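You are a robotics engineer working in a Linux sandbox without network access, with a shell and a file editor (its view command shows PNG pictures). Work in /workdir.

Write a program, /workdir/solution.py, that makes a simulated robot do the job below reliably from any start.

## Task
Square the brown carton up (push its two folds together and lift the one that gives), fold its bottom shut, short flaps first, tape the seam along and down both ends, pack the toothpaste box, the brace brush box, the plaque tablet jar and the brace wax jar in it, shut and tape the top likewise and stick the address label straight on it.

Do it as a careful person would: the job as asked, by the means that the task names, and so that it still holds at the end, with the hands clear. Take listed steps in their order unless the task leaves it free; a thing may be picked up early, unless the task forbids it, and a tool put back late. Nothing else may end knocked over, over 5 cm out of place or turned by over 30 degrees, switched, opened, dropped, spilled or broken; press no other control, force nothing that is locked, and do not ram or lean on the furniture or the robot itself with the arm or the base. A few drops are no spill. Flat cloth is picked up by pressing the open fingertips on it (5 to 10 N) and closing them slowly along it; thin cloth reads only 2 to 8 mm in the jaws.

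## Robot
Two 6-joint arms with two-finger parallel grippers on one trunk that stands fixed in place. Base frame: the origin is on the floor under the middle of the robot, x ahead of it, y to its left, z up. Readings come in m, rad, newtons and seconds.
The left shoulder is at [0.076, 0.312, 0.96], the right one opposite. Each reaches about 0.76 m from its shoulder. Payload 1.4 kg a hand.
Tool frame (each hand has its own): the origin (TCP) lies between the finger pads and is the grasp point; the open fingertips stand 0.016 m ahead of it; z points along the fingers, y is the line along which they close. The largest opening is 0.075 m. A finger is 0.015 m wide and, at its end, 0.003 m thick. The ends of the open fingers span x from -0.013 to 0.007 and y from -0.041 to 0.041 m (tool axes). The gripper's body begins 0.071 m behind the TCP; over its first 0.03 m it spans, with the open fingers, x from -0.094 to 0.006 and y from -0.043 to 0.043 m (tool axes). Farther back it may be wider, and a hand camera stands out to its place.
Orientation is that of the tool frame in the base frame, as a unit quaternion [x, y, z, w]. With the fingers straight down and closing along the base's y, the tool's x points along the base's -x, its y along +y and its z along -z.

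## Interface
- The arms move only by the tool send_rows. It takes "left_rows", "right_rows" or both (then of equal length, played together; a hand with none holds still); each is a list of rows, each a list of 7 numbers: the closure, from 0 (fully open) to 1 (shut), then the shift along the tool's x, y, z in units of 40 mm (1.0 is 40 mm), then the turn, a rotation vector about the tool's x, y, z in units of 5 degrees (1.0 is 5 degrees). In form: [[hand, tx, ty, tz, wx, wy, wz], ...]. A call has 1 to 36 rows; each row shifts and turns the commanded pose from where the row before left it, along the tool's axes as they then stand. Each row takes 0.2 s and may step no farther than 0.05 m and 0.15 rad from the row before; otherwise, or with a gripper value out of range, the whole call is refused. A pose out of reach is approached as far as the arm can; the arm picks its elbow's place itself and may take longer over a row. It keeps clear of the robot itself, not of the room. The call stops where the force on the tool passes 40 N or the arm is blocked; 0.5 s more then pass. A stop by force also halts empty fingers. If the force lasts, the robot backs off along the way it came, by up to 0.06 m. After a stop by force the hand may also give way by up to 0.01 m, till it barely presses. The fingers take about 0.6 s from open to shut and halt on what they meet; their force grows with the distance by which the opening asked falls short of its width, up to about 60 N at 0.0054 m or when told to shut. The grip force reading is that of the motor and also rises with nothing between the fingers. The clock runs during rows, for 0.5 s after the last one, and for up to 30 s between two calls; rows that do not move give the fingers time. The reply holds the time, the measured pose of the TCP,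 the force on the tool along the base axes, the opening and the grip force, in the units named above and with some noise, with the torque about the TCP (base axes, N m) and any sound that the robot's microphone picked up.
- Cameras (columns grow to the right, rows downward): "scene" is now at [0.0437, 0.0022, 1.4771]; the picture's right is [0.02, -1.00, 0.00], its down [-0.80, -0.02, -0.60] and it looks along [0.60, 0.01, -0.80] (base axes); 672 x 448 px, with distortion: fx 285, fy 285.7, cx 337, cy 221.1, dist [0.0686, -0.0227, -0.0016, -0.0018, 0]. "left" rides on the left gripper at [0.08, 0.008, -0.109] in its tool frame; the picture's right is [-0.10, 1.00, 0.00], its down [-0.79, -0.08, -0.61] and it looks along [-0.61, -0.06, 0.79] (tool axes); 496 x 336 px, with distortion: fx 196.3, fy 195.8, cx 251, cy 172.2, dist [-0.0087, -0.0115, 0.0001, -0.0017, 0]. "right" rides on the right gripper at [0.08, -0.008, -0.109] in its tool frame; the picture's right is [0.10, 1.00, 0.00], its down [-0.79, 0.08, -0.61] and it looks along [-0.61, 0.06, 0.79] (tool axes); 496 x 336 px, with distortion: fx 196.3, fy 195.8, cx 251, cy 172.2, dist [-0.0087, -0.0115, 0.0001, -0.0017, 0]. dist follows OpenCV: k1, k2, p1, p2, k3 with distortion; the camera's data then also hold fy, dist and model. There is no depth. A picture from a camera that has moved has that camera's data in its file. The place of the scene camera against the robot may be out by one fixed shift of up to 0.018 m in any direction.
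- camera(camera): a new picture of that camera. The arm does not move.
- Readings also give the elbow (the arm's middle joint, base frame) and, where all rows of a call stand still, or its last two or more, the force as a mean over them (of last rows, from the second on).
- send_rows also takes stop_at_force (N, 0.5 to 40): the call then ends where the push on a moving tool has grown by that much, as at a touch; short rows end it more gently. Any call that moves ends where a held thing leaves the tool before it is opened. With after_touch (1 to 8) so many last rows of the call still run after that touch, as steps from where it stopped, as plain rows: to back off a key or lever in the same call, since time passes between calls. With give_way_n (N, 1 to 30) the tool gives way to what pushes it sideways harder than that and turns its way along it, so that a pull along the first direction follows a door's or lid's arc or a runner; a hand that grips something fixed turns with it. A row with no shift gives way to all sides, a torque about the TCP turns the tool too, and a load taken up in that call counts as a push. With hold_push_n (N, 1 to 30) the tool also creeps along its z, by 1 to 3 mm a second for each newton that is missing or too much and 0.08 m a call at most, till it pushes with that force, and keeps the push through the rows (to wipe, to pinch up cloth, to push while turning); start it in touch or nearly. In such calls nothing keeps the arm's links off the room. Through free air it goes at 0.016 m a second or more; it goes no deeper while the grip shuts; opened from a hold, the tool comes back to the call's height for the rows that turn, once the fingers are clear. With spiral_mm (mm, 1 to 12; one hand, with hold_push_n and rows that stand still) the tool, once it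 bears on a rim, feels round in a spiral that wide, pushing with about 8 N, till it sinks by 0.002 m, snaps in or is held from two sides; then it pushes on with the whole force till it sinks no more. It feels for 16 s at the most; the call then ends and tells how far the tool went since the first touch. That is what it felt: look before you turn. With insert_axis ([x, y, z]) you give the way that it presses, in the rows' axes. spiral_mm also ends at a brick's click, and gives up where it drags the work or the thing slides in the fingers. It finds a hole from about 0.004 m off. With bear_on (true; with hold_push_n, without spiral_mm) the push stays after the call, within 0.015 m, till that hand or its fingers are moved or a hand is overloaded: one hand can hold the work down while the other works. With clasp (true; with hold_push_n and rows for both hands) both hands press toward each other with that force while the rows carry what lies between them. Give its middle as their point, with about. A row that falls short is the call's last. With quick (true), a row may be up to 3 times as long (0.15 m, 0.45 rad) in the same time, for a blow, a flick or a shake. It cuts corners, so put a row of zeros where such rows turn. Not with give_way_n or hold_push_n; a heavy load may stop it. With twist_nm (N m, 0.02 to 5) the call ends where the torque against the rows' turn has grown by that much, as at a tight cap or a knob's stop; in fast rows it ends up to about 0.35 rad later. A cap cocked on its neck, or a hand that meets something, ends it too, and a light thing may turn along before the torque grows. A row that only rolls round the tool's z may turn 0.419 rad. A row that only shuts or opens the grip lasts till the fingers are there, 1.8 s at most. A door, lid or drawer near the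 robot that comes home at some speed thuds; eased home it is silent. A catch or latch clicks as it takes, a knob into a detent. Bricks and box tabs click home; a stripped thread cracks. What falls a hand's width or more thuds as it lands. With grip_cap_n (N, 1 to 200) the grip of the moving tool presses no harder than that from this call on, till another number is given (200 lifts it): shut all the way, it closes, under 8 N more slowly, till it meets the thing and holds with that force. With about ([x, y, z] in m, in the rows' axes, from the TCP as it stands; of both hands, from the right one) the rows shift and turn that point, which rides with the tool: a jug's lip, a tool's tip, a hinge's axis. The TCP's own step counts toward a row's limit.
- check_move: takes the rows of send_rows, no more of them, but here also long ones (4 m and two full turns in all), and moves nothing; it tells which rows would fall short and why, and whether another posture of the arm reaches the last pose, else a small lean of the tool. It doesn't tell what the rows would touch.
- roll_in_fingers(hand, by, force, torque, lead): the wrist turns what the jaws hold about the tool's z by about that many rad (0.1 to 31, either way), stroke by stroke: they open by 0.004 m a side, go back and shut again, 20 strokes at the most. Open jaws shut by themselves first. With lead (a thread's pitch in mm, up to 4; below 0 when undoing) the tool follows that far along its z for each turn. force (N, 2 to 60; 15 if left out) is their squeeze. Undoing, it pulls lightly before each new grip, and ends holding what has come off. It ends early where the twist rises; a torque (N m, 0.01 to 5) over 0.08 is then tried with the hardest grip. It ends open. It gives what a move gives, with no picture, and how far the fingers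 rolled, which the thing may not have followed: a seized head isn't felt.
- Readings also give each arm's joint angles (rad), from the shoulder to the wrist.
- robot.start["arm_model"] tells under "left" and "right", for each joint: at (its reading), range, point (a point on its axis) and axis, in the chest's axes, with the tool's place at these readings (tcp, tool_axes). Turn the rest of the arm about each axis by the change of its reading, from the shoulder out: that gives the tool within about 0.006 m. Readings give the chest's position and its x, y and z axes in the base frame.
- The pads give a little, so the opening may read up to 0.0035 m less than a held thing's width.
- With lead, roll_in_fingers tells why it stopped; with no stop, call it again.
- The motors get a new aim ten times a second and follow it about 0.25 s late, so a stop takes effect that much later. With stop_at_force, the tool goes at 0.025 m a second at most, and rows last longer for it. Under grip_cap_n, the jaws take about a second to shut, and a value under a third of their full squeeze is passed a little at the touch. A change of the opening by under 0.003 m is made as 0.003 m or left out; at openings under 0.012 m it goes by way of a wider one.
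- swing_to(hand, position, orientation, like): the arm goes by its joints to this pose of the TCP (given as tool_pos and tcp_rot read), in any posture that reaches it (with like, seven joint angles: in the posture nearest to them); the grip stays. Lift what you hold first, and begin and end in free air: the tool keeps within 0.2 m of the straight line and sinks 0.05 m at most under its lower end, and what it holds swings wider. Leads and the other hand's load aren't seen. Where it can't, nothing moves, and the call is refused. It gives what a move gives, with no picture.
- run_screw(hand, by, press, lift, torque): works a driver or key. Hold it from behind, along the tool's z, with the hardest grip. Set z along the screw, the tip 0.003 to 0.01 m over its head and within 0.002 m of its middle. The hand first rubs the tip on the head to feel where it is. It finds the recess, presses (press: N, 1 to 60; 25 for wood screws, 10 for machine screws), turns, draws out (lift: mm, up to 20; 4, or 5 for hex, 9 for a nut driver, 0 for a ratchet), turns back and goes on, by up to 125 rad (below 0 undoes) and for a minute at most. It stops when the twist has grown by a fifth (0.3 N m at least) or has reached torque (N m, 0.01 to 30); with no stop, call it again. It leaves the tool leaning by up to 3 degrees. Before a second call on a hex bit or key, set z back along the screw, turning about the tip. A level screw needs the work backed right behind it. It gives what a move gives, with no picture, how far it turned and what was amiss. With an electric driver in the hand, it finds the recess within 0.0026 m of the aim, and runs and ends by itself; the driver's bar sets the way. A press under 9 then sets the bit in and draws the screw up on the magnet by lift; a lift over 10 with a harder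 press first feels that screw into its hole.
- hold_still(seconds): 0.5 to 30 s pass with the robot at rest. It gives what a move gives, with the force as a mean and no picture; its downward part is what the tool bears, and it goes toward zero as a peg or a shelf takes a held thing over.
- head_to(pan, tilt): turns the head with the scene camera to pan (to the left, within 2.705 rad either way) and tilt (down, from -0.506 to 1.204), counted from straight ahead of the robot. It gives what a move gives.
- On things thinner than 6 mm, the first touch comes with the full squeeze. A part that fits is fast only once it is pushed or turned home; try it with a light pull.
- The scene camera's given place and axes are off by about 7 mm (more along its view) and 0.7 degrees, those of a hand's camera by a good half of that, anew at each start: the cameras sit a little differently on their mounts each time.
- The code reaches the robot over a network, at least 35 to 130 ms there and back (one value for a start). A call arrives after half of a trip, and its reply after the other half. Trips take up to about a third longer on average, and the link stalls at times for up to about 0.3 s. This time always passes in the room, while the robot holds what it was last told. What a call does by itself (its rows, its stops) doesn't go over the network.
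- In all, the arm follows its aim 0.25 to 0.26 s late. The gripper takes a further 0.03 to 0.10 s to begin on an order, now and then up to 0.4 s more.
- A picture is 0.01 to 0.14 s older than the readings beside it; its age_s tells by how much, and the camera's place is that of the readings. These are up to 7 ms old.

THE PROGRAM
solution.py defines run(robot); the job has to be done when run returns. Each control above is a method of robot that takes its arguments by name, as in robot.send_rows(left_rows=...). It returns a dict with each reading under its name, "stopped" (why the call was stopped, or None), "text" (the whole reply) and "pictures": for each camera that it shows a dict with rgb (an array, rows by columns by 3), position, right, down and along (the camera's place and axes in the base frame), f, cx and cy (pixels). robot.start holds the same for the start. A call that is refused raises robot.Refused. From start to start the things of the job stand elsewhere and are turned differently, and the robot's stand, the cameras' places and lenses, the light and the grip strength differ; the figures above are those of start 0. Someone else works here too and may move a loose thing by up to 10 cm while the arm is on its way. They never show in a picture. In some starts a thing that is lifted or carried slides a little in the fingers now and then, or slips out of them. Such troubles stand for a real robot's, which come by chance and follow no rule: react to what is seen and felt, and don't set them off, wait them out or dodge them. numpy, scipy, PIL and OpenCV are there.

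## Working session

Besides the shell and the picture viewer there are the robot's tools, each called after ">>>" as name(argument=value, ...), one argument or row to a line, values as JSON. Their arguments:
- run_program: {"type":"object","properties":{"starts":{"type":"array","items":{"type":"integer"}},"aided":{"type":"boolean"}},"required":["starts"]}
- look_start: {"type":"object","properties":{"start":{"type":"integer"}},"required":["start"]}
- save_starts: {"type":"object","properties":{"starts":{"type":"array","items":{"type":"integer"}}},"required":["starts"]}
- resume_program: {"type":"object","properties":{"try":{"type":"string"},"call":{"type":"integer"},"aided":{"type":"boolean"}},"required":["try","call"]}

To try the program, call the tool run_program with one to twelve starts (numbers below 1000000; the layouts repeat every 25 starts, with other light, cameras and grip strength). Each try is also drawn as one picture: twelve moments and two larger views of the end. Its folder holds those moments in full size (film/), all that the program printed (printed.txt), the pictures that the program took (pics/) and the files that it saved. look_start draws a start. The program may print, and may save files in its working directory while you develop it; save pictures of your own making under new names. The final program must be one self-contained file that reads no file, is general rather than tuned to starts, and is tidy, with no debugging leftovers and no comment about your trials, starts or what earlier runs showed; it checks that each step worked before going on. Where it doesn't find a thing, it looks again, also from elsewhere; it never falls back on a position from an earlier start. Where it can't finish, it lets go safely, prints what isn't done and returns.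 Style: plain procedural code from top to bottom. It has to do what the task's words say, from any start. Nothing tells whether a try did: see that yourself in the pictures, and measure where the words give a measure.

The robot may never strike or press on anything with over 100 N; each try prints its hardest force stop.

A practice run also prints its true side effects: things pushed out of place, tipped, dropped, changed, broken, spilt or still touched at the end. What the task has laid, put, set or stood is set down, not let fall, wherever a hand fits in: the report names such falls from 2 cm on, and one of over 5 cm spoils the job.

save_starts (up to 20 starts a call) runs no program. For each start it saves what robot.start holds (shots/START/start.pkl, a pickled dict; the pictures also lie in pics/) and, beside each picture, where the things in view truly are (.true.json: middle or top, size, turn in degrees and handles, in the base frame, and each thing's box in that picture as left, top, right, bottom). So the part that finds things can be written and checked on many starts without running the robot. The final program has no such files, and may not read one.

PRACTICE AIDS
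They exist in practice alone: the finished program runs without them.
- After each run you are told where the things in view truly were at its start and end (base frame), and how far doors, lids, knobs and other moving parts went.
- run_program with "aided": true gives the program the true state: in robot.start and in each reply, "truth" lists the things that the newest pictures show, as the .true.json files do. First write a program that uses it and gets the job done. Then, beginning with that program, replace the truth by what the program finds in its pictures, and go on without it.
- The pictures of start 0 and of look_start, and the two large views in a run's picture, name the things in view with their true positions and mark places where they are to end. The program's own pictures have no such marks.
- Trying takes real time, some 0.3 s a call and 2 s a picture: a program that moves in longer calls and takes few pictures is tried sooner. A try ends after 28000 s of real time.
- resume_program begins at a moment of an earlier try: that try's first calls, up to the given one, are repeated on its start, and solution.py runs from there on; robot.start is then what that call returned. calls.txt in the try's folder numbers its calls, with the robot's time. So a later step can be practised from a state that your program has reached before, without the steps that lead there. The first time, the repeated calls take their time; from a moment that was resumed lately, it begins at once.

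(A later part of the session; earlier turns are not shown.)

```bash
cd /workdir && ls dev tools runs | head -120
```

```text
dev:
aik.py
coll.py
e1.py
geom.py
kin.py
lib0.py
off.py
probe1.pkl
starts.py
steps.py

runs:
002_start1
003_start6
004_start6
005_start6
006_start6
007_start1
008_start1
009_start1
010_start1
011_start1
012_start1
013_start1
014_start1
015_start1
016_start1
017_start1
018_start1
019_start1
020_start1
021_start1
022_start1
023_start1
024_start1
025_start1
026_start1
027_start1
028_start1
029_start1
030_start1
031_start1
032_start1
033_start1
034_start1
035_start1
036_start1
037_start1
038_start1
039_start1
040_start1
041_start1

tools:
last.py
mk.py
montage.py
ortho.py
```

```bash
cd /workdir && cat dev/lib0.py
```

```text
import json, time, pickle
import numpy as np, cv2
from scipy.spatial.transform import Rotation as Rot

SIDES = ("left", "right")
class S: pass
def unit(v):
    v = np.asarray(v, float); return v / np.linalg.norm(v)
def rot(axis, deg): return Rot.from_rotvec(unit(axis) * np.radians(deg)).as_matrix()
def rz(d): return rot([0,0,1], d)
def frame(z, y):
    z = unit(z); y = np.asarray(y, float); y = unit(y - z * (y @ z))
    return np.column_stack([np.cross(y, z), y, z])
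def frame_zx(z, x):
    z = unit(z); x = np.asarray(x, float); x = unit(x - z * (x @ z))
    return np.column_stack([x, np.cross(z, x), z])
DOWN = frame([0,0,-1],[0,1,0])
def V(*a): return np.array(a, float)
def meas(side):
    return np.array(S.last[side + "_tool_pos"]), Rot.from_quat(S.last[side + "_tcp_rot"]).as_matrix()
def force(side): return np.array(S.last[side + "_contact_force"])
class Counted:
    def __init__(s, r): s._r = r; s.Refused = r.Refused; s.start = r.start
    def __getattr__(s, k):
        f = getattr(s._r, k)
        def g(**kw):
            S.n += 1
            return f(**kw)
        return g
def checkpoint(name):
    d = {k: v for k, v in vars(S).items() if k not in ("robot",) and not k.startswith("__")}
    d["last"] = {k: v for k, v in d["last"].items() if k != "pictures"}
    pickle.dump(d, open(f"ck_{name}_{S.n}.pkl", "wb")); print("CHECKPOINT", name, S.n)
def restore(blob):
    import base64, zlib
    for k, v in pickle.loads(zlib.decompress(base64.b64decode(blob))).items():
        if k != "last": setattr(S, k, v)
def begin(robot):
    S.robot = Counted(robot); S.last = robot.start; S.n = 0; S.truth = {}
    S.cmd = {s: meas(s) for s in SIDES}
    S.grip = {s: 0.0 if S.last[s+"_gripper_width"] > 0.07 else 1.0 for s in SIDES}
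    S.log = []
    S.model = robot.start.get("arm_model")
    note(robot.start)
    np.set_printoptions(precision=3, suppress=True, linewidth=200)
    if globals().get("BLOB"): restore(BLOB)
def note(r):
    S.last = {**S.last, **r}
    tr = r.get("truth")
    if tr:
        if isinstance(tr, dict): tr = tr.get("things", [])
        for t in tr: S.truth[t["name"]] = t
    return r
def rows_for(side, path):
    p, R = S.cmd[side]; rows = []
    for q, Q, g in path:
        rows.append([float(g), *(R.T @ (q - p) / 0.04), *(Rot.from_matrix(R.T @ Q).as_rotvec() / np.radians(5))])
        p, R = q, Q
    return [[float(x) for x in r] for r in rows]
def steps_needed(a, b, dp, dr):
    return int(np.ceil(max(np.linalg.norm(b[0] - a[0]) / dp, np.linalg.norm(Rot.from_matrix(a[1].T @ b[1]).as_rotvec()) / dr, 1e-6)))
def between(a, b, f):
    return a[0] + f * (b[0] - a[0]), a[1] @ Rot.from_rotvec(f * Rot.from_matrix(a[1].T @ b[1]).as_rotvec()).as_matrix()
def go(left=None, right=None, dp=0.04, dr=0.14, wait=0, **kw):
    """left/right: list of (p, R, grip) way points (None keeps the value)."""
    ways = {s: w if isinstance(w, list) else [w] for s, w in (("left", left), ("right", right)) if w is not None}
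    n = max(len(w) for w in ways.values())
    paths = {s: [] for s in ways}; cur = {s: (*S.cmd[s], S.grip[s]) for s in ways}
    for i in range(n):
        nxt = {}
        for s, w in ways.items():
            t = tuple(w[min(i, len(w) - 1)]) + (None,) * 2
            nxt[s] = tuple(cur[s][k] if t[k] is None else t[k] for k in range(3))
        m = max(steps_needed(cur[s], nxt[s], dp, dr) for s in ways)
        for s in ways:
            for k in range(1, m + 1):
                paths[s].append((*between(cur[s], nxt[s], k / m), nxt[s][2]))
        cur = nxt
    for s in ways: paths[s] += [paths[s][-1]] * wait
    N = len(paths[s])
    for i in range(0, N, 36):
        args = {s + "_rows": rows_for(s, paths[s][i:i + 36]) for s in ways}
        r = note(S.robot.send_rows(**args, **kw))
        for s in ways:
            e = paths[s][min(i + 36, N) - 1]; S.cmd[s] = e[:2]; S.grip[s] = e[2]
        if not r["stopped"] and "out of reach" not in r["text"]:
            for s in ways: S.log.append((s, S.cmd[s], r[s+"_joint angles"], r[s+"_contact_force"], r[s+"_wrist_torque"], meas(s)))
        if "out of reach" in r["text"]:
            txt(r); S.misses = getattr(S, "misses", 0) + 1
            if S.misses > 2: raise SystemExit("too many out of reach")
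            for s in ways:
                if s + " hand out of reach" in r["text"]: S.cmd[s] = meas(s)
        if r["stopped"]:
            print("STOPPED", r["stopped"]); txt(r)
            for s in ways: S.cmd[s] = meas(s)
            break
    return r
def show(tag="", sides=SIDES):
    out = f"[{S.n}] {tag}"
    for s in ([sides] if isinstance(sides, str) else sides):
        p, R = meas(s); e = Rot.from_matrix(R @ S.cmd[s][1].T).as_rotvec(degrees=True)
        out += f" | {s[0]} p={np.round(p,3)} e={np.round((p-S.cmd[s][0])*1000).astype(int)} r={np.round(e,1)} F={np.round(force(s),1)} w={S.last[s+'_gripper_width']:.4f}"
    print(out)
def pic(cam, name=None):
    r = note(S.robot.camera(camera=cam)); P = r["pictures"][cam]
    if name:
        pickle.dump({k: v for k, v in r.items()}, open(name + ".pkl", "wb"))
    return P
def look_at(cam_pos, target, side, up):
    """tool pose whose camera at cam_pos looks at target; 'up' ~ tool y."""
    al = unit(V(*target) - V(*cam_pos)); C = frame(al, up)
    s = 1 if side == "left" else -1
    Ct = frame([-0.61, -0.06 * s, 0.79], [-0.10 * s, 1, 0])
    R = C @ Ct.T
    return V(*cam_pos) - R @ V(0.08, 0.008 * s, -0.109), R

def txt(r):
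    print("   TXT:", " / ".join(l for l in r["text"].split("\n") if not l.startswith(("left_","right_","chest","head","t:","left joints","right joints"))))
def peek(cam_pos, target, side, up):
    """target straight along tool z from the camera (clear of the fingers)."""
    s = 1 if side == "left" else -1
    R = frame(V(*target) - V(*cam_pos), up)
    return V(*cam_pos) - R @ V(0.08, 0.008 * s, -0.109), R

def carton_truth(tag=""):
    tr = {t["name"][13:]: t for t in S.last.get("truth", []) if t["name"].startswith("brown carton")}
    out = " ".join(f"{''.join(w[0] for w in k.split()).upper()}={t['now']:.0f}" for k, t in sorted(tr.items()) if "now" in t and abs(t["now"]) >= 1.5 and k != "back wall")
    for k in ("",):
        if k in tr: out += f" |{np.round(V(*tr[k]['centre'])*1000).astype(int)} {tr[k]['yaw']:.0f} {tr[k]['tilt']}"
    print(f"[{S.n}]", tag, out)
def lean(azim, tilt, roll=0):
    """fingers down, leaning so they point 'tilt' deg towards azimuth; roll about own z."""
    return rz(azim) @ rot([0,1,0], -tilt) @ DOWN @ rz(roll)
def tip(p, R, d=0.016):
    return V(*p) - R[:, 2] * d, R

JOINTS = [0, 1, 3, 4, 5, 6]
STIFF = V(80, 80, 80, 10, 10, 10)
CHEST = V(0, 0, 0.96)
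def spin(a, t):
    K = np.array([[0, -a[2], a[1]], [a[2], 0, -a[0]], [-a[1], a[0], 0]])
    return np.eye(3) + np.sin(t) * K + (1 - np.cos(t)) * K @ K
def fk(side, q):
    m = S.model[side]; R = np.eye(3); t = np.zeros(3); pts = []; axs = []
    for k, i in enumerate(JOINTS):
        P = np.array(m["point"][i]); A = unit(m["axis"][i])
        pts.append(R @ P + t + CHEST); axs.append(R @ A)
        Ri = spin(A, q[k] - m["at"][i]); t = t + R @ (P - Ri @ P); R = R @ Ri
    return R @ np.array(m["tcp"]) + t + CHEST, R @ np.array(m["tool_axes"]).T, np.array(pts), np.array(axs)
def limits(side): return np.array([S.model[side]["range"][i] for i in JOINTS])
def ik(side, p, R, q=None):
    L = limits(side); q = V(0, 0.4, 1.6, 0.8, 1.57, 0) if q is None else q.copy()
    for _ in range(60):
        a, Q, pts, axs = fk(side, q)
        e = np.r_[p - a, 0.2 * Rot.from_matrix(R @ Q.T).as_rotvec()]
        if np.linalg.norm(e) < 1e-4: break
        J = np.vstack([np.cross(axs, a - pts).T, 0.2 * axs.T])
        d = J.T @ np.linalg.solve(J @ J.T + 1e-4 * np.eye(6), e)
        q = np.clip(q + d * min(1, 0.4 / np.abs(d).max()), L[:, 0], L[:, 1])
    return q, np.linalg.norm(e)
def loaded(side, p, R, *loads):
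    """commanded pose at which the tool stands at (p, R) and exerts the forces (F, point)."""
    q, _ = ik(side, p, R); a, Q, pts, axs = fk(side, q)
    tau = sum(np.cross(axs, at - pts) @ F for F, at in loads)
    b, B, _, _ = fk(side, q + tau / STIFF)
    return p + b - a, Rot.from_matrix(B @ Q.T @ R).as_matrix()
def press(side, pt, R, F):
    return loaded(side, *tip(pt, R), (V(*F), V(*pt)))
def tipat(s):
    p, R = meas(s); return p + R[:, 2] * 0.016
LIM = np.radians([[-148, 173], [-88, 118], [2, 175], [-88, 88], [2, 178], [-118, 118]])
def arm(side, p, R):
    """analytic IK -> (q, points [J2,J3,J4,wrist], shortfall)"""
    s = 1 if side == "right" else -1
    w = p - 0.1663 * R[:, 2] - 0.044 * R[:, 0]
    foot = np.array([0.06, -0.3 * s, 0.96])
    az = np.arctan2(w[1] - foot[1], w[0] - foot[0])
    e = np.array([np.cos(az), np.sin(az), 0]); n = np.array([-e[1], e[0], 0]); up = np.array([0, 0, 1.0])
    z = R[:, 2]; pitch = np.arctan2(-z[2], z @ e)
    if pitch < -2: pitch += 2 * np.pi
    u = e * np.cos(pitch) - up * np.sin(pitch); down = np.cross(n, u)
    j2 = foot + 0.02 * e; j4 = w - 0.074 * u
    a, b = (j4 - j2) @ e, j4[2] - j2[2]; d = np.hypot(a, b); l1, l2 = 0.264, 0.2523
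    short = max(0, d - (l1 + l2))
    bend = np.arccos(np.clip((d * d - l1 * l1 - l2 * l2) / (2 * l1 * l2), -1, 1))
    q2 = np.arctan2(a, b) - np.arctan2(l2 * np.sin(bend), l1 + l2 * np.cos(bend))
    q3 = bend + 0.2402
    q4 = pitch - (q2 + q3 - np.pi / 2)
    q5 = np.pi / 2 - s * np.arcsin(np.clip(z @ n, -1, 1))
    q6 = s * np.arctan2(R[:, 0] @ np.cross(z, down), R[:, 0] @ down)
    j3 = j2 + l1 * (e * np.sin(q2) + up * np.cos(q2))
    return np.array([s * az, q2, q3, q4, q5, q6]), np.array([j2, j3, j4, w]), short
def margin(side, p, R):
    """smallest room to a limit in degrees (elbow stretch counted too), and its name"""
    q, pts, short = arm(side, p, R)
    m = np.degrees(np.minimum(q - LIM[:, 0], LIM[:, 1] - q)); m[2] = min(m[2], np.degrees(q[2] - 0.2402) - 10 - short * 1000)
    cam = p + R @ np.array([0.088, 0, -0.118]); j4 = pts[2]
    body = min(max(cam[0] - 0.18, cam[2] - 0.88), max(j4[0] - 0.21, j4[2] - 0.92), max(j4[0] - 0.17, j4[2] - 0.96)) * 500
    j = int(np.argmin(m))
    return (body, "body") if body < m[j] else (m[j], f"J{j+1}")

def fk6(side, q):
    s = 1 if side == "right" else -1
    A = spin(V(0,0,1), s*q[0]); n = A[:,1]; Y = V(0,1,0)
    j1 = V(0.06,-0.3*s,0.96); j2 = j1 + A@V(0.02,0,0)
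    A2 = A@spin(Y,q[1]); j3 = j2 + A2@V(0,0,0.264)
    A3 = A2@spin(Y,q[2]-np.pi/2); j4 = j3 + A3@V(0.245,0,0.06)
    A4 = A3@spin(Y,q[3]); w = j4 + A4@V(0.074,0,0)
    A5 = A4@spin(V(0,0,-s),q[4]-np.pi/2); A6 = A5@spin(V(s,0,0),q[5])
    R = A6@np.array([[0,0,1],[0,1,0],[-1,0,0.]])
    return w + 0.1663*R[:,2] + 0.044*R[:,0], R, np.array([j1,j2,j3,j4,w,w]), np.array([V(0,0,s),n,n,n,-s*A4[:,2],s*A5[:,0]])
def loaded(side, p, R, *loads):
    q = arm(side, p, R)[0]; a, Q, pts, axs = fk6(side, q)
    tau = sum(np.cross(axs, at - pts) @ F for F, at in loads)
    b, B, _, _ = fk6(side, q + tau / STIFF)
    return p + b - a, Rot.from_matrix(B @ Q.T @ R).as_matrix()
def gunframe(psi,beta):
    t=rz(psi)@V(1,0,0); z=V(0,0,1); b=np.radians(beta)
    X=-z*np.cos(b)-t*np.sin(b); Y=-t*np.cos(b)+z*np.sin(b)
    return np.column_stack([X,Y,np.cross(X,Y)])
COM = V(0.02,-0.002,-0.004); ROLLER = V(0.141,-0.05,0); WG = 4.0
def gun_cmd(o, Gf, F=None, w=1.0, side="right"):
    """o: roller centre; S.gp/S.gR = tool in gun frame"""
    p = o + Gf @ (S.gp - ROLLER); R = Gf @ S.gR
    loads = [(V(0,0,WG*w), o + Gf @ (COM - ROLLER))] + ([(V(*F), o)] if F is not None else [])
    return loaded(side, p, R, *loads)
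def gun_at(side="right"):
    p, R = meas(side); Gf = R @ S.gR.T
    return p + Gf @ (ROLLER - S.gp), Gf
def gun_truth():
    pic("scene"); t = S.truth["red tape gun"]; return t
def swing(left=None, right=None, **kw):
    """joint-space way to each hand's list of poses"""
    ways = {s: w if isinstance(w, list) else [w] for s, w in (("left", left), ("right", right)) if w is not None}
    cur = {s: S.cmd[s] for s in ways}; out = {s: [] for s in ways}
    for i in range(max(len(w) for w in ways.values())):
        goal = {s: w[min(i, len(w) - 1)] for s, w in ways.items()}
        qs = {s: (arm(s, *cur[s])[0], arm(s, *goal[s][:2])[0]) for s in ways}
        n = int(max(np.abs(b - a).max() for a, b in qs.values()) / 0.1) + 1
        for s, (a, b) in qs.items():
            m = margin(s, *goal[s][:2])
            if m[0] < 0: print("MARGIN", s, m)
            g = goal[s][2] if len(goal[s]) > 2 else None
            out[s] += [(*fk6(s, a + (b - a) * k / n)[:2], g) for k in range(1, n + 1)]; cur[s] = goal[s][:2]
    return go(**out, dp=0.049, dr=0.149, **kw)
def at(side, pt, R, F=None, g=None):
    m = margin(side, *tip(pt, R))
    if m[0] < 0: print("MARGIN", side, m, pt)
    return (*(tip(pt, R) if F is None else press(side, pt, R, F)), g)
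REST = {"left": (V(0.24,0.46,1.0), rz(35)@DOWN), "right": (V(0.24,-0.46,1.0), rz(-35)@DOWN)}
def tr(tag=""):
    pic("scene"); carton_truth(f"{tag} {np.round(force('left')).astype(int)}{np.round(force('right')).astype(int)}")
def clasp_R(side, gam, pitch, roll=0):
    s = 1 if side == "left" else -1; g = np.radians(gam)
    return rot([0,1,0], pitch) @ frame_zx(V(np.sin(g), -s*np.cos(g), 0), -V(np.cos(g), s*np.sin(g), 0)) @ rz(s*roll)
```

```bash
cd /workdir && cat dev/steps.py; echo ------; cat dev/e1.py; echo -----; cat tools/mk.py
```

```text
TABLE = 0.74
def flat_truth():
    pic("scene"); t = S.truth["brown carton"]; c = V(*t["centre"]); c[2] = TABLE
    return c, t["yaw"] + 90
def take_gun(g, yaw, reverse):
    G = rz(yaw)
    S.gp = V(-0.045 if reverse else -0.085, -0.018, -0.002); S.gR = rot([0,1,0], -20) @ DOWN @ rz(180*reverse)
    h = g + G @ S.gp; R = G @ S.gR; o = g + G @ ROLLER
    swing(right=(h + V(0,0,0.1), R, 0.3)); go(right=(h, R), dp=0.015); go(right=(None, None, 1), wait=3, grip_cap_n=200); show("grip", "right")
    go(right=[gun_cmd(o + V(0,0,0.01), G), gun_cmd(o + V(0,0,0.05), G)], dp=0.015)
def lay_gun(g, yaw):
    G = rz(yaw); o = g + G @ ROLLER
    go(right=[gun_cmd(o + V(0,0,0.05), G), gun_cmd(o + V(0,0,0.015), G)], dp=0.03)
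    go(right=gun_cmd(o + V(0,0,-0.002), G, w=0), dp=0.005); go(right=(None, None, 0.3), wait=2)
    p, R = S.cmd["right"]; go(right=(p + V(0,0,0.1), R))
def drag_flat(c, yaw, c2, yaw2):
    P = {"left": V(0, 0.04, 0.01), "right": V(0, -0.17, 0.012)}; R = {"left": lean(-45, 15), "right": lean(20, 15)}
    a = {s: c + rz(yaw) @ P[s] for s in SIDES}; b = {s: c2 + rz(yaw2) @ P[s] for s in SIDES}
    swing(**{s: at(s, a[s] + V(0,0,0.12), R[s], g=1) for s in SIDES})
    go(**{s: at(s, a[s] + V(0,0,0.025), R[s]) for s in SIDES})
    go(**{s: [at(s, a[s] - V(0,0,0.003), R[s]), at(s, a[s], R[s], (0,0,-4))] for s in SIDES}, dp=0.005)
    goal = {s: tipat(s) + b[s] - a[s] for s in SIDES}
    for _ in range(3):
        go(**{s: at(s, b[s], R[s], (0,0,-4)) for s in SIDES}, dp=0.012)
        lag = {s: (goal[s] - tipat(s)) * V(1,1,0) for s in SIDES}; print("drag lag", [np.round(lag[s]*1000) for s in SIDES])
        if max(np.linalg.norm(v) for v in lag.values()) < 0.004: break
        b = {s: b[s] + lag[s] for s in SIDES}
    go(**{s: at(s, tipat(s), R[s], (0,0,-2)) for s in SIDES}, dp=0.012)
    go(**{s: at(s, tipat(s) + V(0,0,0.06), R[s]) for s in SIDES}, dp=0.02)
def square(c, yaw, x, hold=0):
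    G = rz(yaw); W = lambda *v: c + G @ V(*v); loc = lambda s: G.T @ (tipat(s) - c)
    RL = G @ lean(-90, 28, -90); RR = G @ lean(90, 18, 90); w = 0.015; zc = 0.0032
    L = lambda F, N=18: at("left", W(x, 0.108, 0.002), RL, G @ V(0, -F, -N))
    swing(left=at("left", W(x, 0.112, 0.07), RL, g=1), right=at("right", W(x, -0.262, 0.08), RR, g=1 - w/0.075))
    go(left=at("left", W(x, 0.11, 0.02), RL), right=at("right", W(x, -0.262, 0.02), RR), dp=0.02)
    go(left=at("left", W(x, 0.108, 0.002), RL, RL[:,2]*4), right=at("right", W(x, -0.262, zc - 0.002), RR, RR[:,2]*3), dp=0.005)
    go(left=L(0), dp=0.005); z = loc("right")[2]; print("table", loc("left"), loc("right"))
    go(right=at("right", W(x, -0.232, zc - 0.002), RR, G @ V(0,3,-3)), dp=0.005); y = loc("right")[1]
    def rep(tag): tr(f"{tag} {np.round(loc('left')*1000).astype(int)}{np.round(loc('right')*1000).astype(int)}")
    rep("contact"); y = loc("left")[1] - 0.34
    def arc(th, F, N=0, ln=18, H=0):
        a = np.radians(th); d = V(0, 0.14*(1-np.cos(a)), 0.14*np.sin(a) - 0.005); u = unit(V(0,0.34,0) - d)
        return at("right", W(*(V(x,y,z) + d)), G @ lean(90, ln, 90), G @ (u*F + V(0,H,-N)))
    go(left=L(4), right=arc(2, 7, 2), dp=0.005); rep("2"); y = loc("right")[1]
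    go(left=L(5), right=arc(8, 7), dp=0.005)
    go(left=L(12), right=arc(10, 18), dp=0.01, dr=0.04); rep("10")
    go(right=arc(20, 17), dp=0.006, dr=0.04); rep("20")
    go(left=L(7), right=[arc(26, 14), arc(32, 11), arc(45, 8)], dp=0.01, dr=0.04); rep("45")
    go(left=L(4, 14), right=[arc(58, 6, 0, 22), arc(70, 5, 0, 26), arc(80, 4.5, 0, 30), arc(90, 4.5, 0, 30), arc(95, 4, 3, 30)], dp=0.012, dr=0.04); rep("95")
    go(left=[at("left", W(x, 0.13, 0.04), RL), at("left", W(x, 0.25, 0.12), RL), at("left", W(x, 0.33, 0.2), G@lean(-90,10,-90))], dp=0.03)
    go(right=[arc(105, 0, 5, 30, 1)] + [arc(t, 0, 3, 30) for t in (115, 125, 133, 139)], dp=0.012); rep("139")
    def off(): go(right=[arc(t, 0, 1, 30) for t in (130, 120, 110, 100)] + [at("right", W(x, -0.075, 0.16), G @ lean(90, 30, 90)), at("right", W(x, -0.085, 0.19), G @ lean(90, 35, 90))], dp=0.015); tr("free")
    def again(): go(right=[at("right", W(x, -0.13, 0.17), G @ lean(90, 30, 90)), arc(75, 0, 0, 30), arc(90, 2, 4, 30), arc(105, 0, 5, 30, 1)] + [arc(t, 0, 3, 30) for t in (115, 125, 133, 139)], dp=0.012); rep("139")
    off(); S.robot.hold_still(seconds=10); tr("10 s later")
    again(); off(); again(); S.robot.hold_still(seconds=20); off(); S.robot.hold_still(seconds=10); tr("10 s later")
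def pinchR(al, bend=0):
    a = np.radians(al)
    return rot([0,1,0], bend) @ frame_zx(V(np.cos(a), -np.sin(a), 0), V(np.sin(a), np.cos(a), 0))
def walls(*keys):
    pic("scene")
    for t in S.last["truth"]:
        if t["name"].startswith("brown") and (not keys or any(k in t["name"] for k in keys)): print("  ", t["name"][13:], t.get("centre", t.get("top")), t.get("now"), t.get("yaw"), t.get("tilt"))
def stand_up(roof, yaw, b2, yaw2, al=35, bend=30):
    """roof: centre of the wall on top; b2: foot centre after"""
    G = rz(yaw); P = V(-0.095, 0.01, 0); p0 = roof + G @ P; R0 = G @ pinchR(al, bend)
    swing(left=at("left", p0 + G @ V(-0.05, 0.02, 0.06), R0, g=0.25))
    go(left=[at("left", p0 + G @ V(-0.04, 0.015, -0.005), R0), at("left", p0 + V(0,0,-0.005), R0)], dp=0.015); tr("in")
    go(left=at("left", p0 + V(0.004,0,0.025), R0, g=1), dp=0.004, grip_cap_n=20); tr("pinched"); show("", "left")
    c0 = roof - V(0,0,0.0715)
    def pose(f, up=0.012, over=0):
        a = np.pi/2*f; B = rz(yaw + (yaw2-yaw)*f); c = c0 + (b2 - c0)*f; c[2] = TABLE + 0.1205*np.sin(a) + 0.0735*np.cos(a) + up
        return at("left", c + B @ rot([0,1,0], 90*f) @ (P + V(0,0,0.0715)), B @ pinchR(al, max(bend, 90*f + over)))
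    go(left=[pose(f) for f in (0.1,0.2,0.33,0.5)], dp=0.015, dr=0.1); tr("half")
    go(left=[pose(f, 0.02, 8) for f in (0.65,0.8,1)], dp=0.015, dr=0.1); tr("hang"); walls("wall")
    S.robot.hold_still(seconds=8); tr("8 s"); walls("wall")
    go(left=pose(1, -0.002), dp=0.005, dr=0.04); tr("down")
    p, R = S.cmd["left"]; go(left=(p, R, 0.3), wait=4); go(left=(p - R[:,2]*0.07, R), dp=0.02); tr("free")
def box_truth():
    pic("scene"); t = S.truth["brown carton inside"]; f = S.truth["brown carton"]
    yaw = f["yaw"] + 90
    if "brown carton left wall" in [x["name"] for x in S.last["truth"]]:
        c = V(*S.truth["brown carton left wall"]["centre"]) - rz(yaw) @ V(0, 0.1, 0)
    else: c = V(*t["top"])
    c[2] = TABLE
    return c, yaw
def stroke_R(yaw, az, ln, sd, roll): return rz(yaw + az + 180) @ rot([1,0,0], sd) @ rot([0,1,0], -ln) @ DOWN @ rz(roll)
def flap_pt(c, yaw, az, half, zc, a, side=0, r=0.05, off=0.005):
    a = np.radians(a); out = rz(yaw + az) @ V(1,0,0); n = out*np.cos(a) + V(0,0,np.sin(a)); e = -out*np.sin(a) + V(0,0,np.cos(a))
    return V(c[0], c[1], zc) + out*half + rz(yaw + az) @ V(0, side, 0) + e*r + n*off, n
def break_pair(c, yaw, zc, half, cfg, first, F):
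    """cfg: side -> (azimuth of the wall, R, offset along the hinge)"""
    def pose(s, a, r, F=0, off=0.005, up=0, H=0):
        az, R, sd = cfg[s]; p, n = flap_pt(c, yaw, az, half, zc, a, sd, r, off)
        return at(s, p + V(0,0,up), R, -n*F - rz(yaw + az) @ V(H,0,0), 1)
    def rep(tag):
        m = lambda s: np.round(rz(yaw + cfg[s][0]).T @ (tipat(s) - V(c[0], c[1], zc))*1000).astype(int)
        tr(f"{tag} {m('left')}{m('right')}")
    A = first; B = "left" if A == "right" else "right"; cs = lambda a: np.cos(np.radians(a))
    swing(**{A: pose(A, 0, 0.057, 0, 0.035, 0.05), B: pose(B, 0, 0.057, 0, 0.035, 0.05)})
    go(**{A: pose(A, 0, 0.057, 0, 0.025), B: pose(B, 0, 0.022, 0, 0.025)}, dp=0.02)
    for a0 in (0, 35):
        way = [(0, 0), (12, F), (25, F), (45, 0.75*F), (65, 0.6*F)]
        go(**{A: [pose(A, a, 0.057, f) for a, f in way[:3]], B: [pose(B, a0, 0.022, H=f*cs(a)) for a, f in way[:3]]}, dp=0.005); rep("25")
        go(**{A: [pose(A, a, 0.057, f) for a, f in way[3:]], B: [pose(B, a0, 0.022, H=f*cs(a)) for a, f in way[3:]]}, dp=0.005); rep("65")
        if a0 == 0: go(**{A: [pose(A, 50, 0.055), pose(A, 35, 0.05, 0, 0.008), pose(A, 35, 0.022, 0, 0.012)], B: [pose(B, 0, 0.022), pose(B, 0, 0.03, 0, 0.015), pose(B, 0, 0.057, 0, 0.015)]}, dp=0.01); rep("swap")
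        else: go(**{A: [pose(A, 55, 0.052, 2)], B: [pose(B, 35, 0.022, 0, 0.008), pose(B, 35, 0.052, 0, 0.01), pose(B, 55, 0.052, 2)]}, dp=0.008); rep("both")
        A, B = B, A
    return pose
def seam_R(yaw, sd=30, ln=0): return rz(yaw + 270) @ rot([1,0,0], -ln) @ rot([0,1,0], -sd) @ DOWN
------
def run(robot):
    begin(robot); S.log=[]
    swing(**REST)
    c,yaw=box_truth(); c=V(0.418,0.0,TABLE); print(c,yaw); zc=0.9135
    RL=seam_R(yaw); U=lambda v,u,z: V(c[0],c[1],zc)+rz(yaw)@V(v,u,z); RR=stroke_R(yaw,180,50,0,-90)
    pose=break_pair(c,yaw,zc,0.07,{"left":(0,RL,0.04),"right":(180,RR,-0.04)},"left",9)
    checkpoint("e")
    if S.truth["brown carton front bottom flap"]["now"]<45: return
    go(right=[pose("right",75,0.052,5),pose("right",90,0.05,8,0.003)],left=[pose("left",68,0.052,4),pose("left",80,0.052,5)],dp=0.005); tr("N down")
    go(right=at("right",U(-0.04,0.0,0.002),RR,(0,0,-10)),dp=0.005); tr("N aside")
    go(left=[at("left",U(0.02-0.02*k,0.04,0.012),RL,(0,0,-5),1-0.6*k) for k in (0.25,0.5,0.75,1)],dp=0.005,wait=2); tr("opened")
    go(left=at("left",U(0,0.04,0.003),RL,(0,0,-16)),dp=0.004); tr("pressed")
    go(right=at("right",U(-0.09,0.0,0.05),RR),dp=0.01); swing(right=REST["right"]); tr("alone")
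    checkpoint("f")
-----
import sys,glob,base64,zlib,os
# mk.py exp.py [run ckname]
os.chdir('/workdir')
src=open('dev/lib0.py').read()+'\n'
import pickle
src+='MODEL = %r\n'%pickle.load(open('shots/0/start.pkl','rb'))['arm_model']
if len(sys.argv)>2:
    f=glob.glob(f'runs/{int(sys.argv[2]):03d}_*/**/ck_{sys.argv[3]}_*.pkl',recursive=True)[0]
    src+='BLOB = %r\n'%base64.b64encode(zlib.compress(open(f,'rb').read()))
    print('resume',os.path.dirname(f),f.split('_')[-1][:-4])
open('solution.py','w').write(src+open('dev/steps.py').read()+open(sys.argv[1]).read())
```

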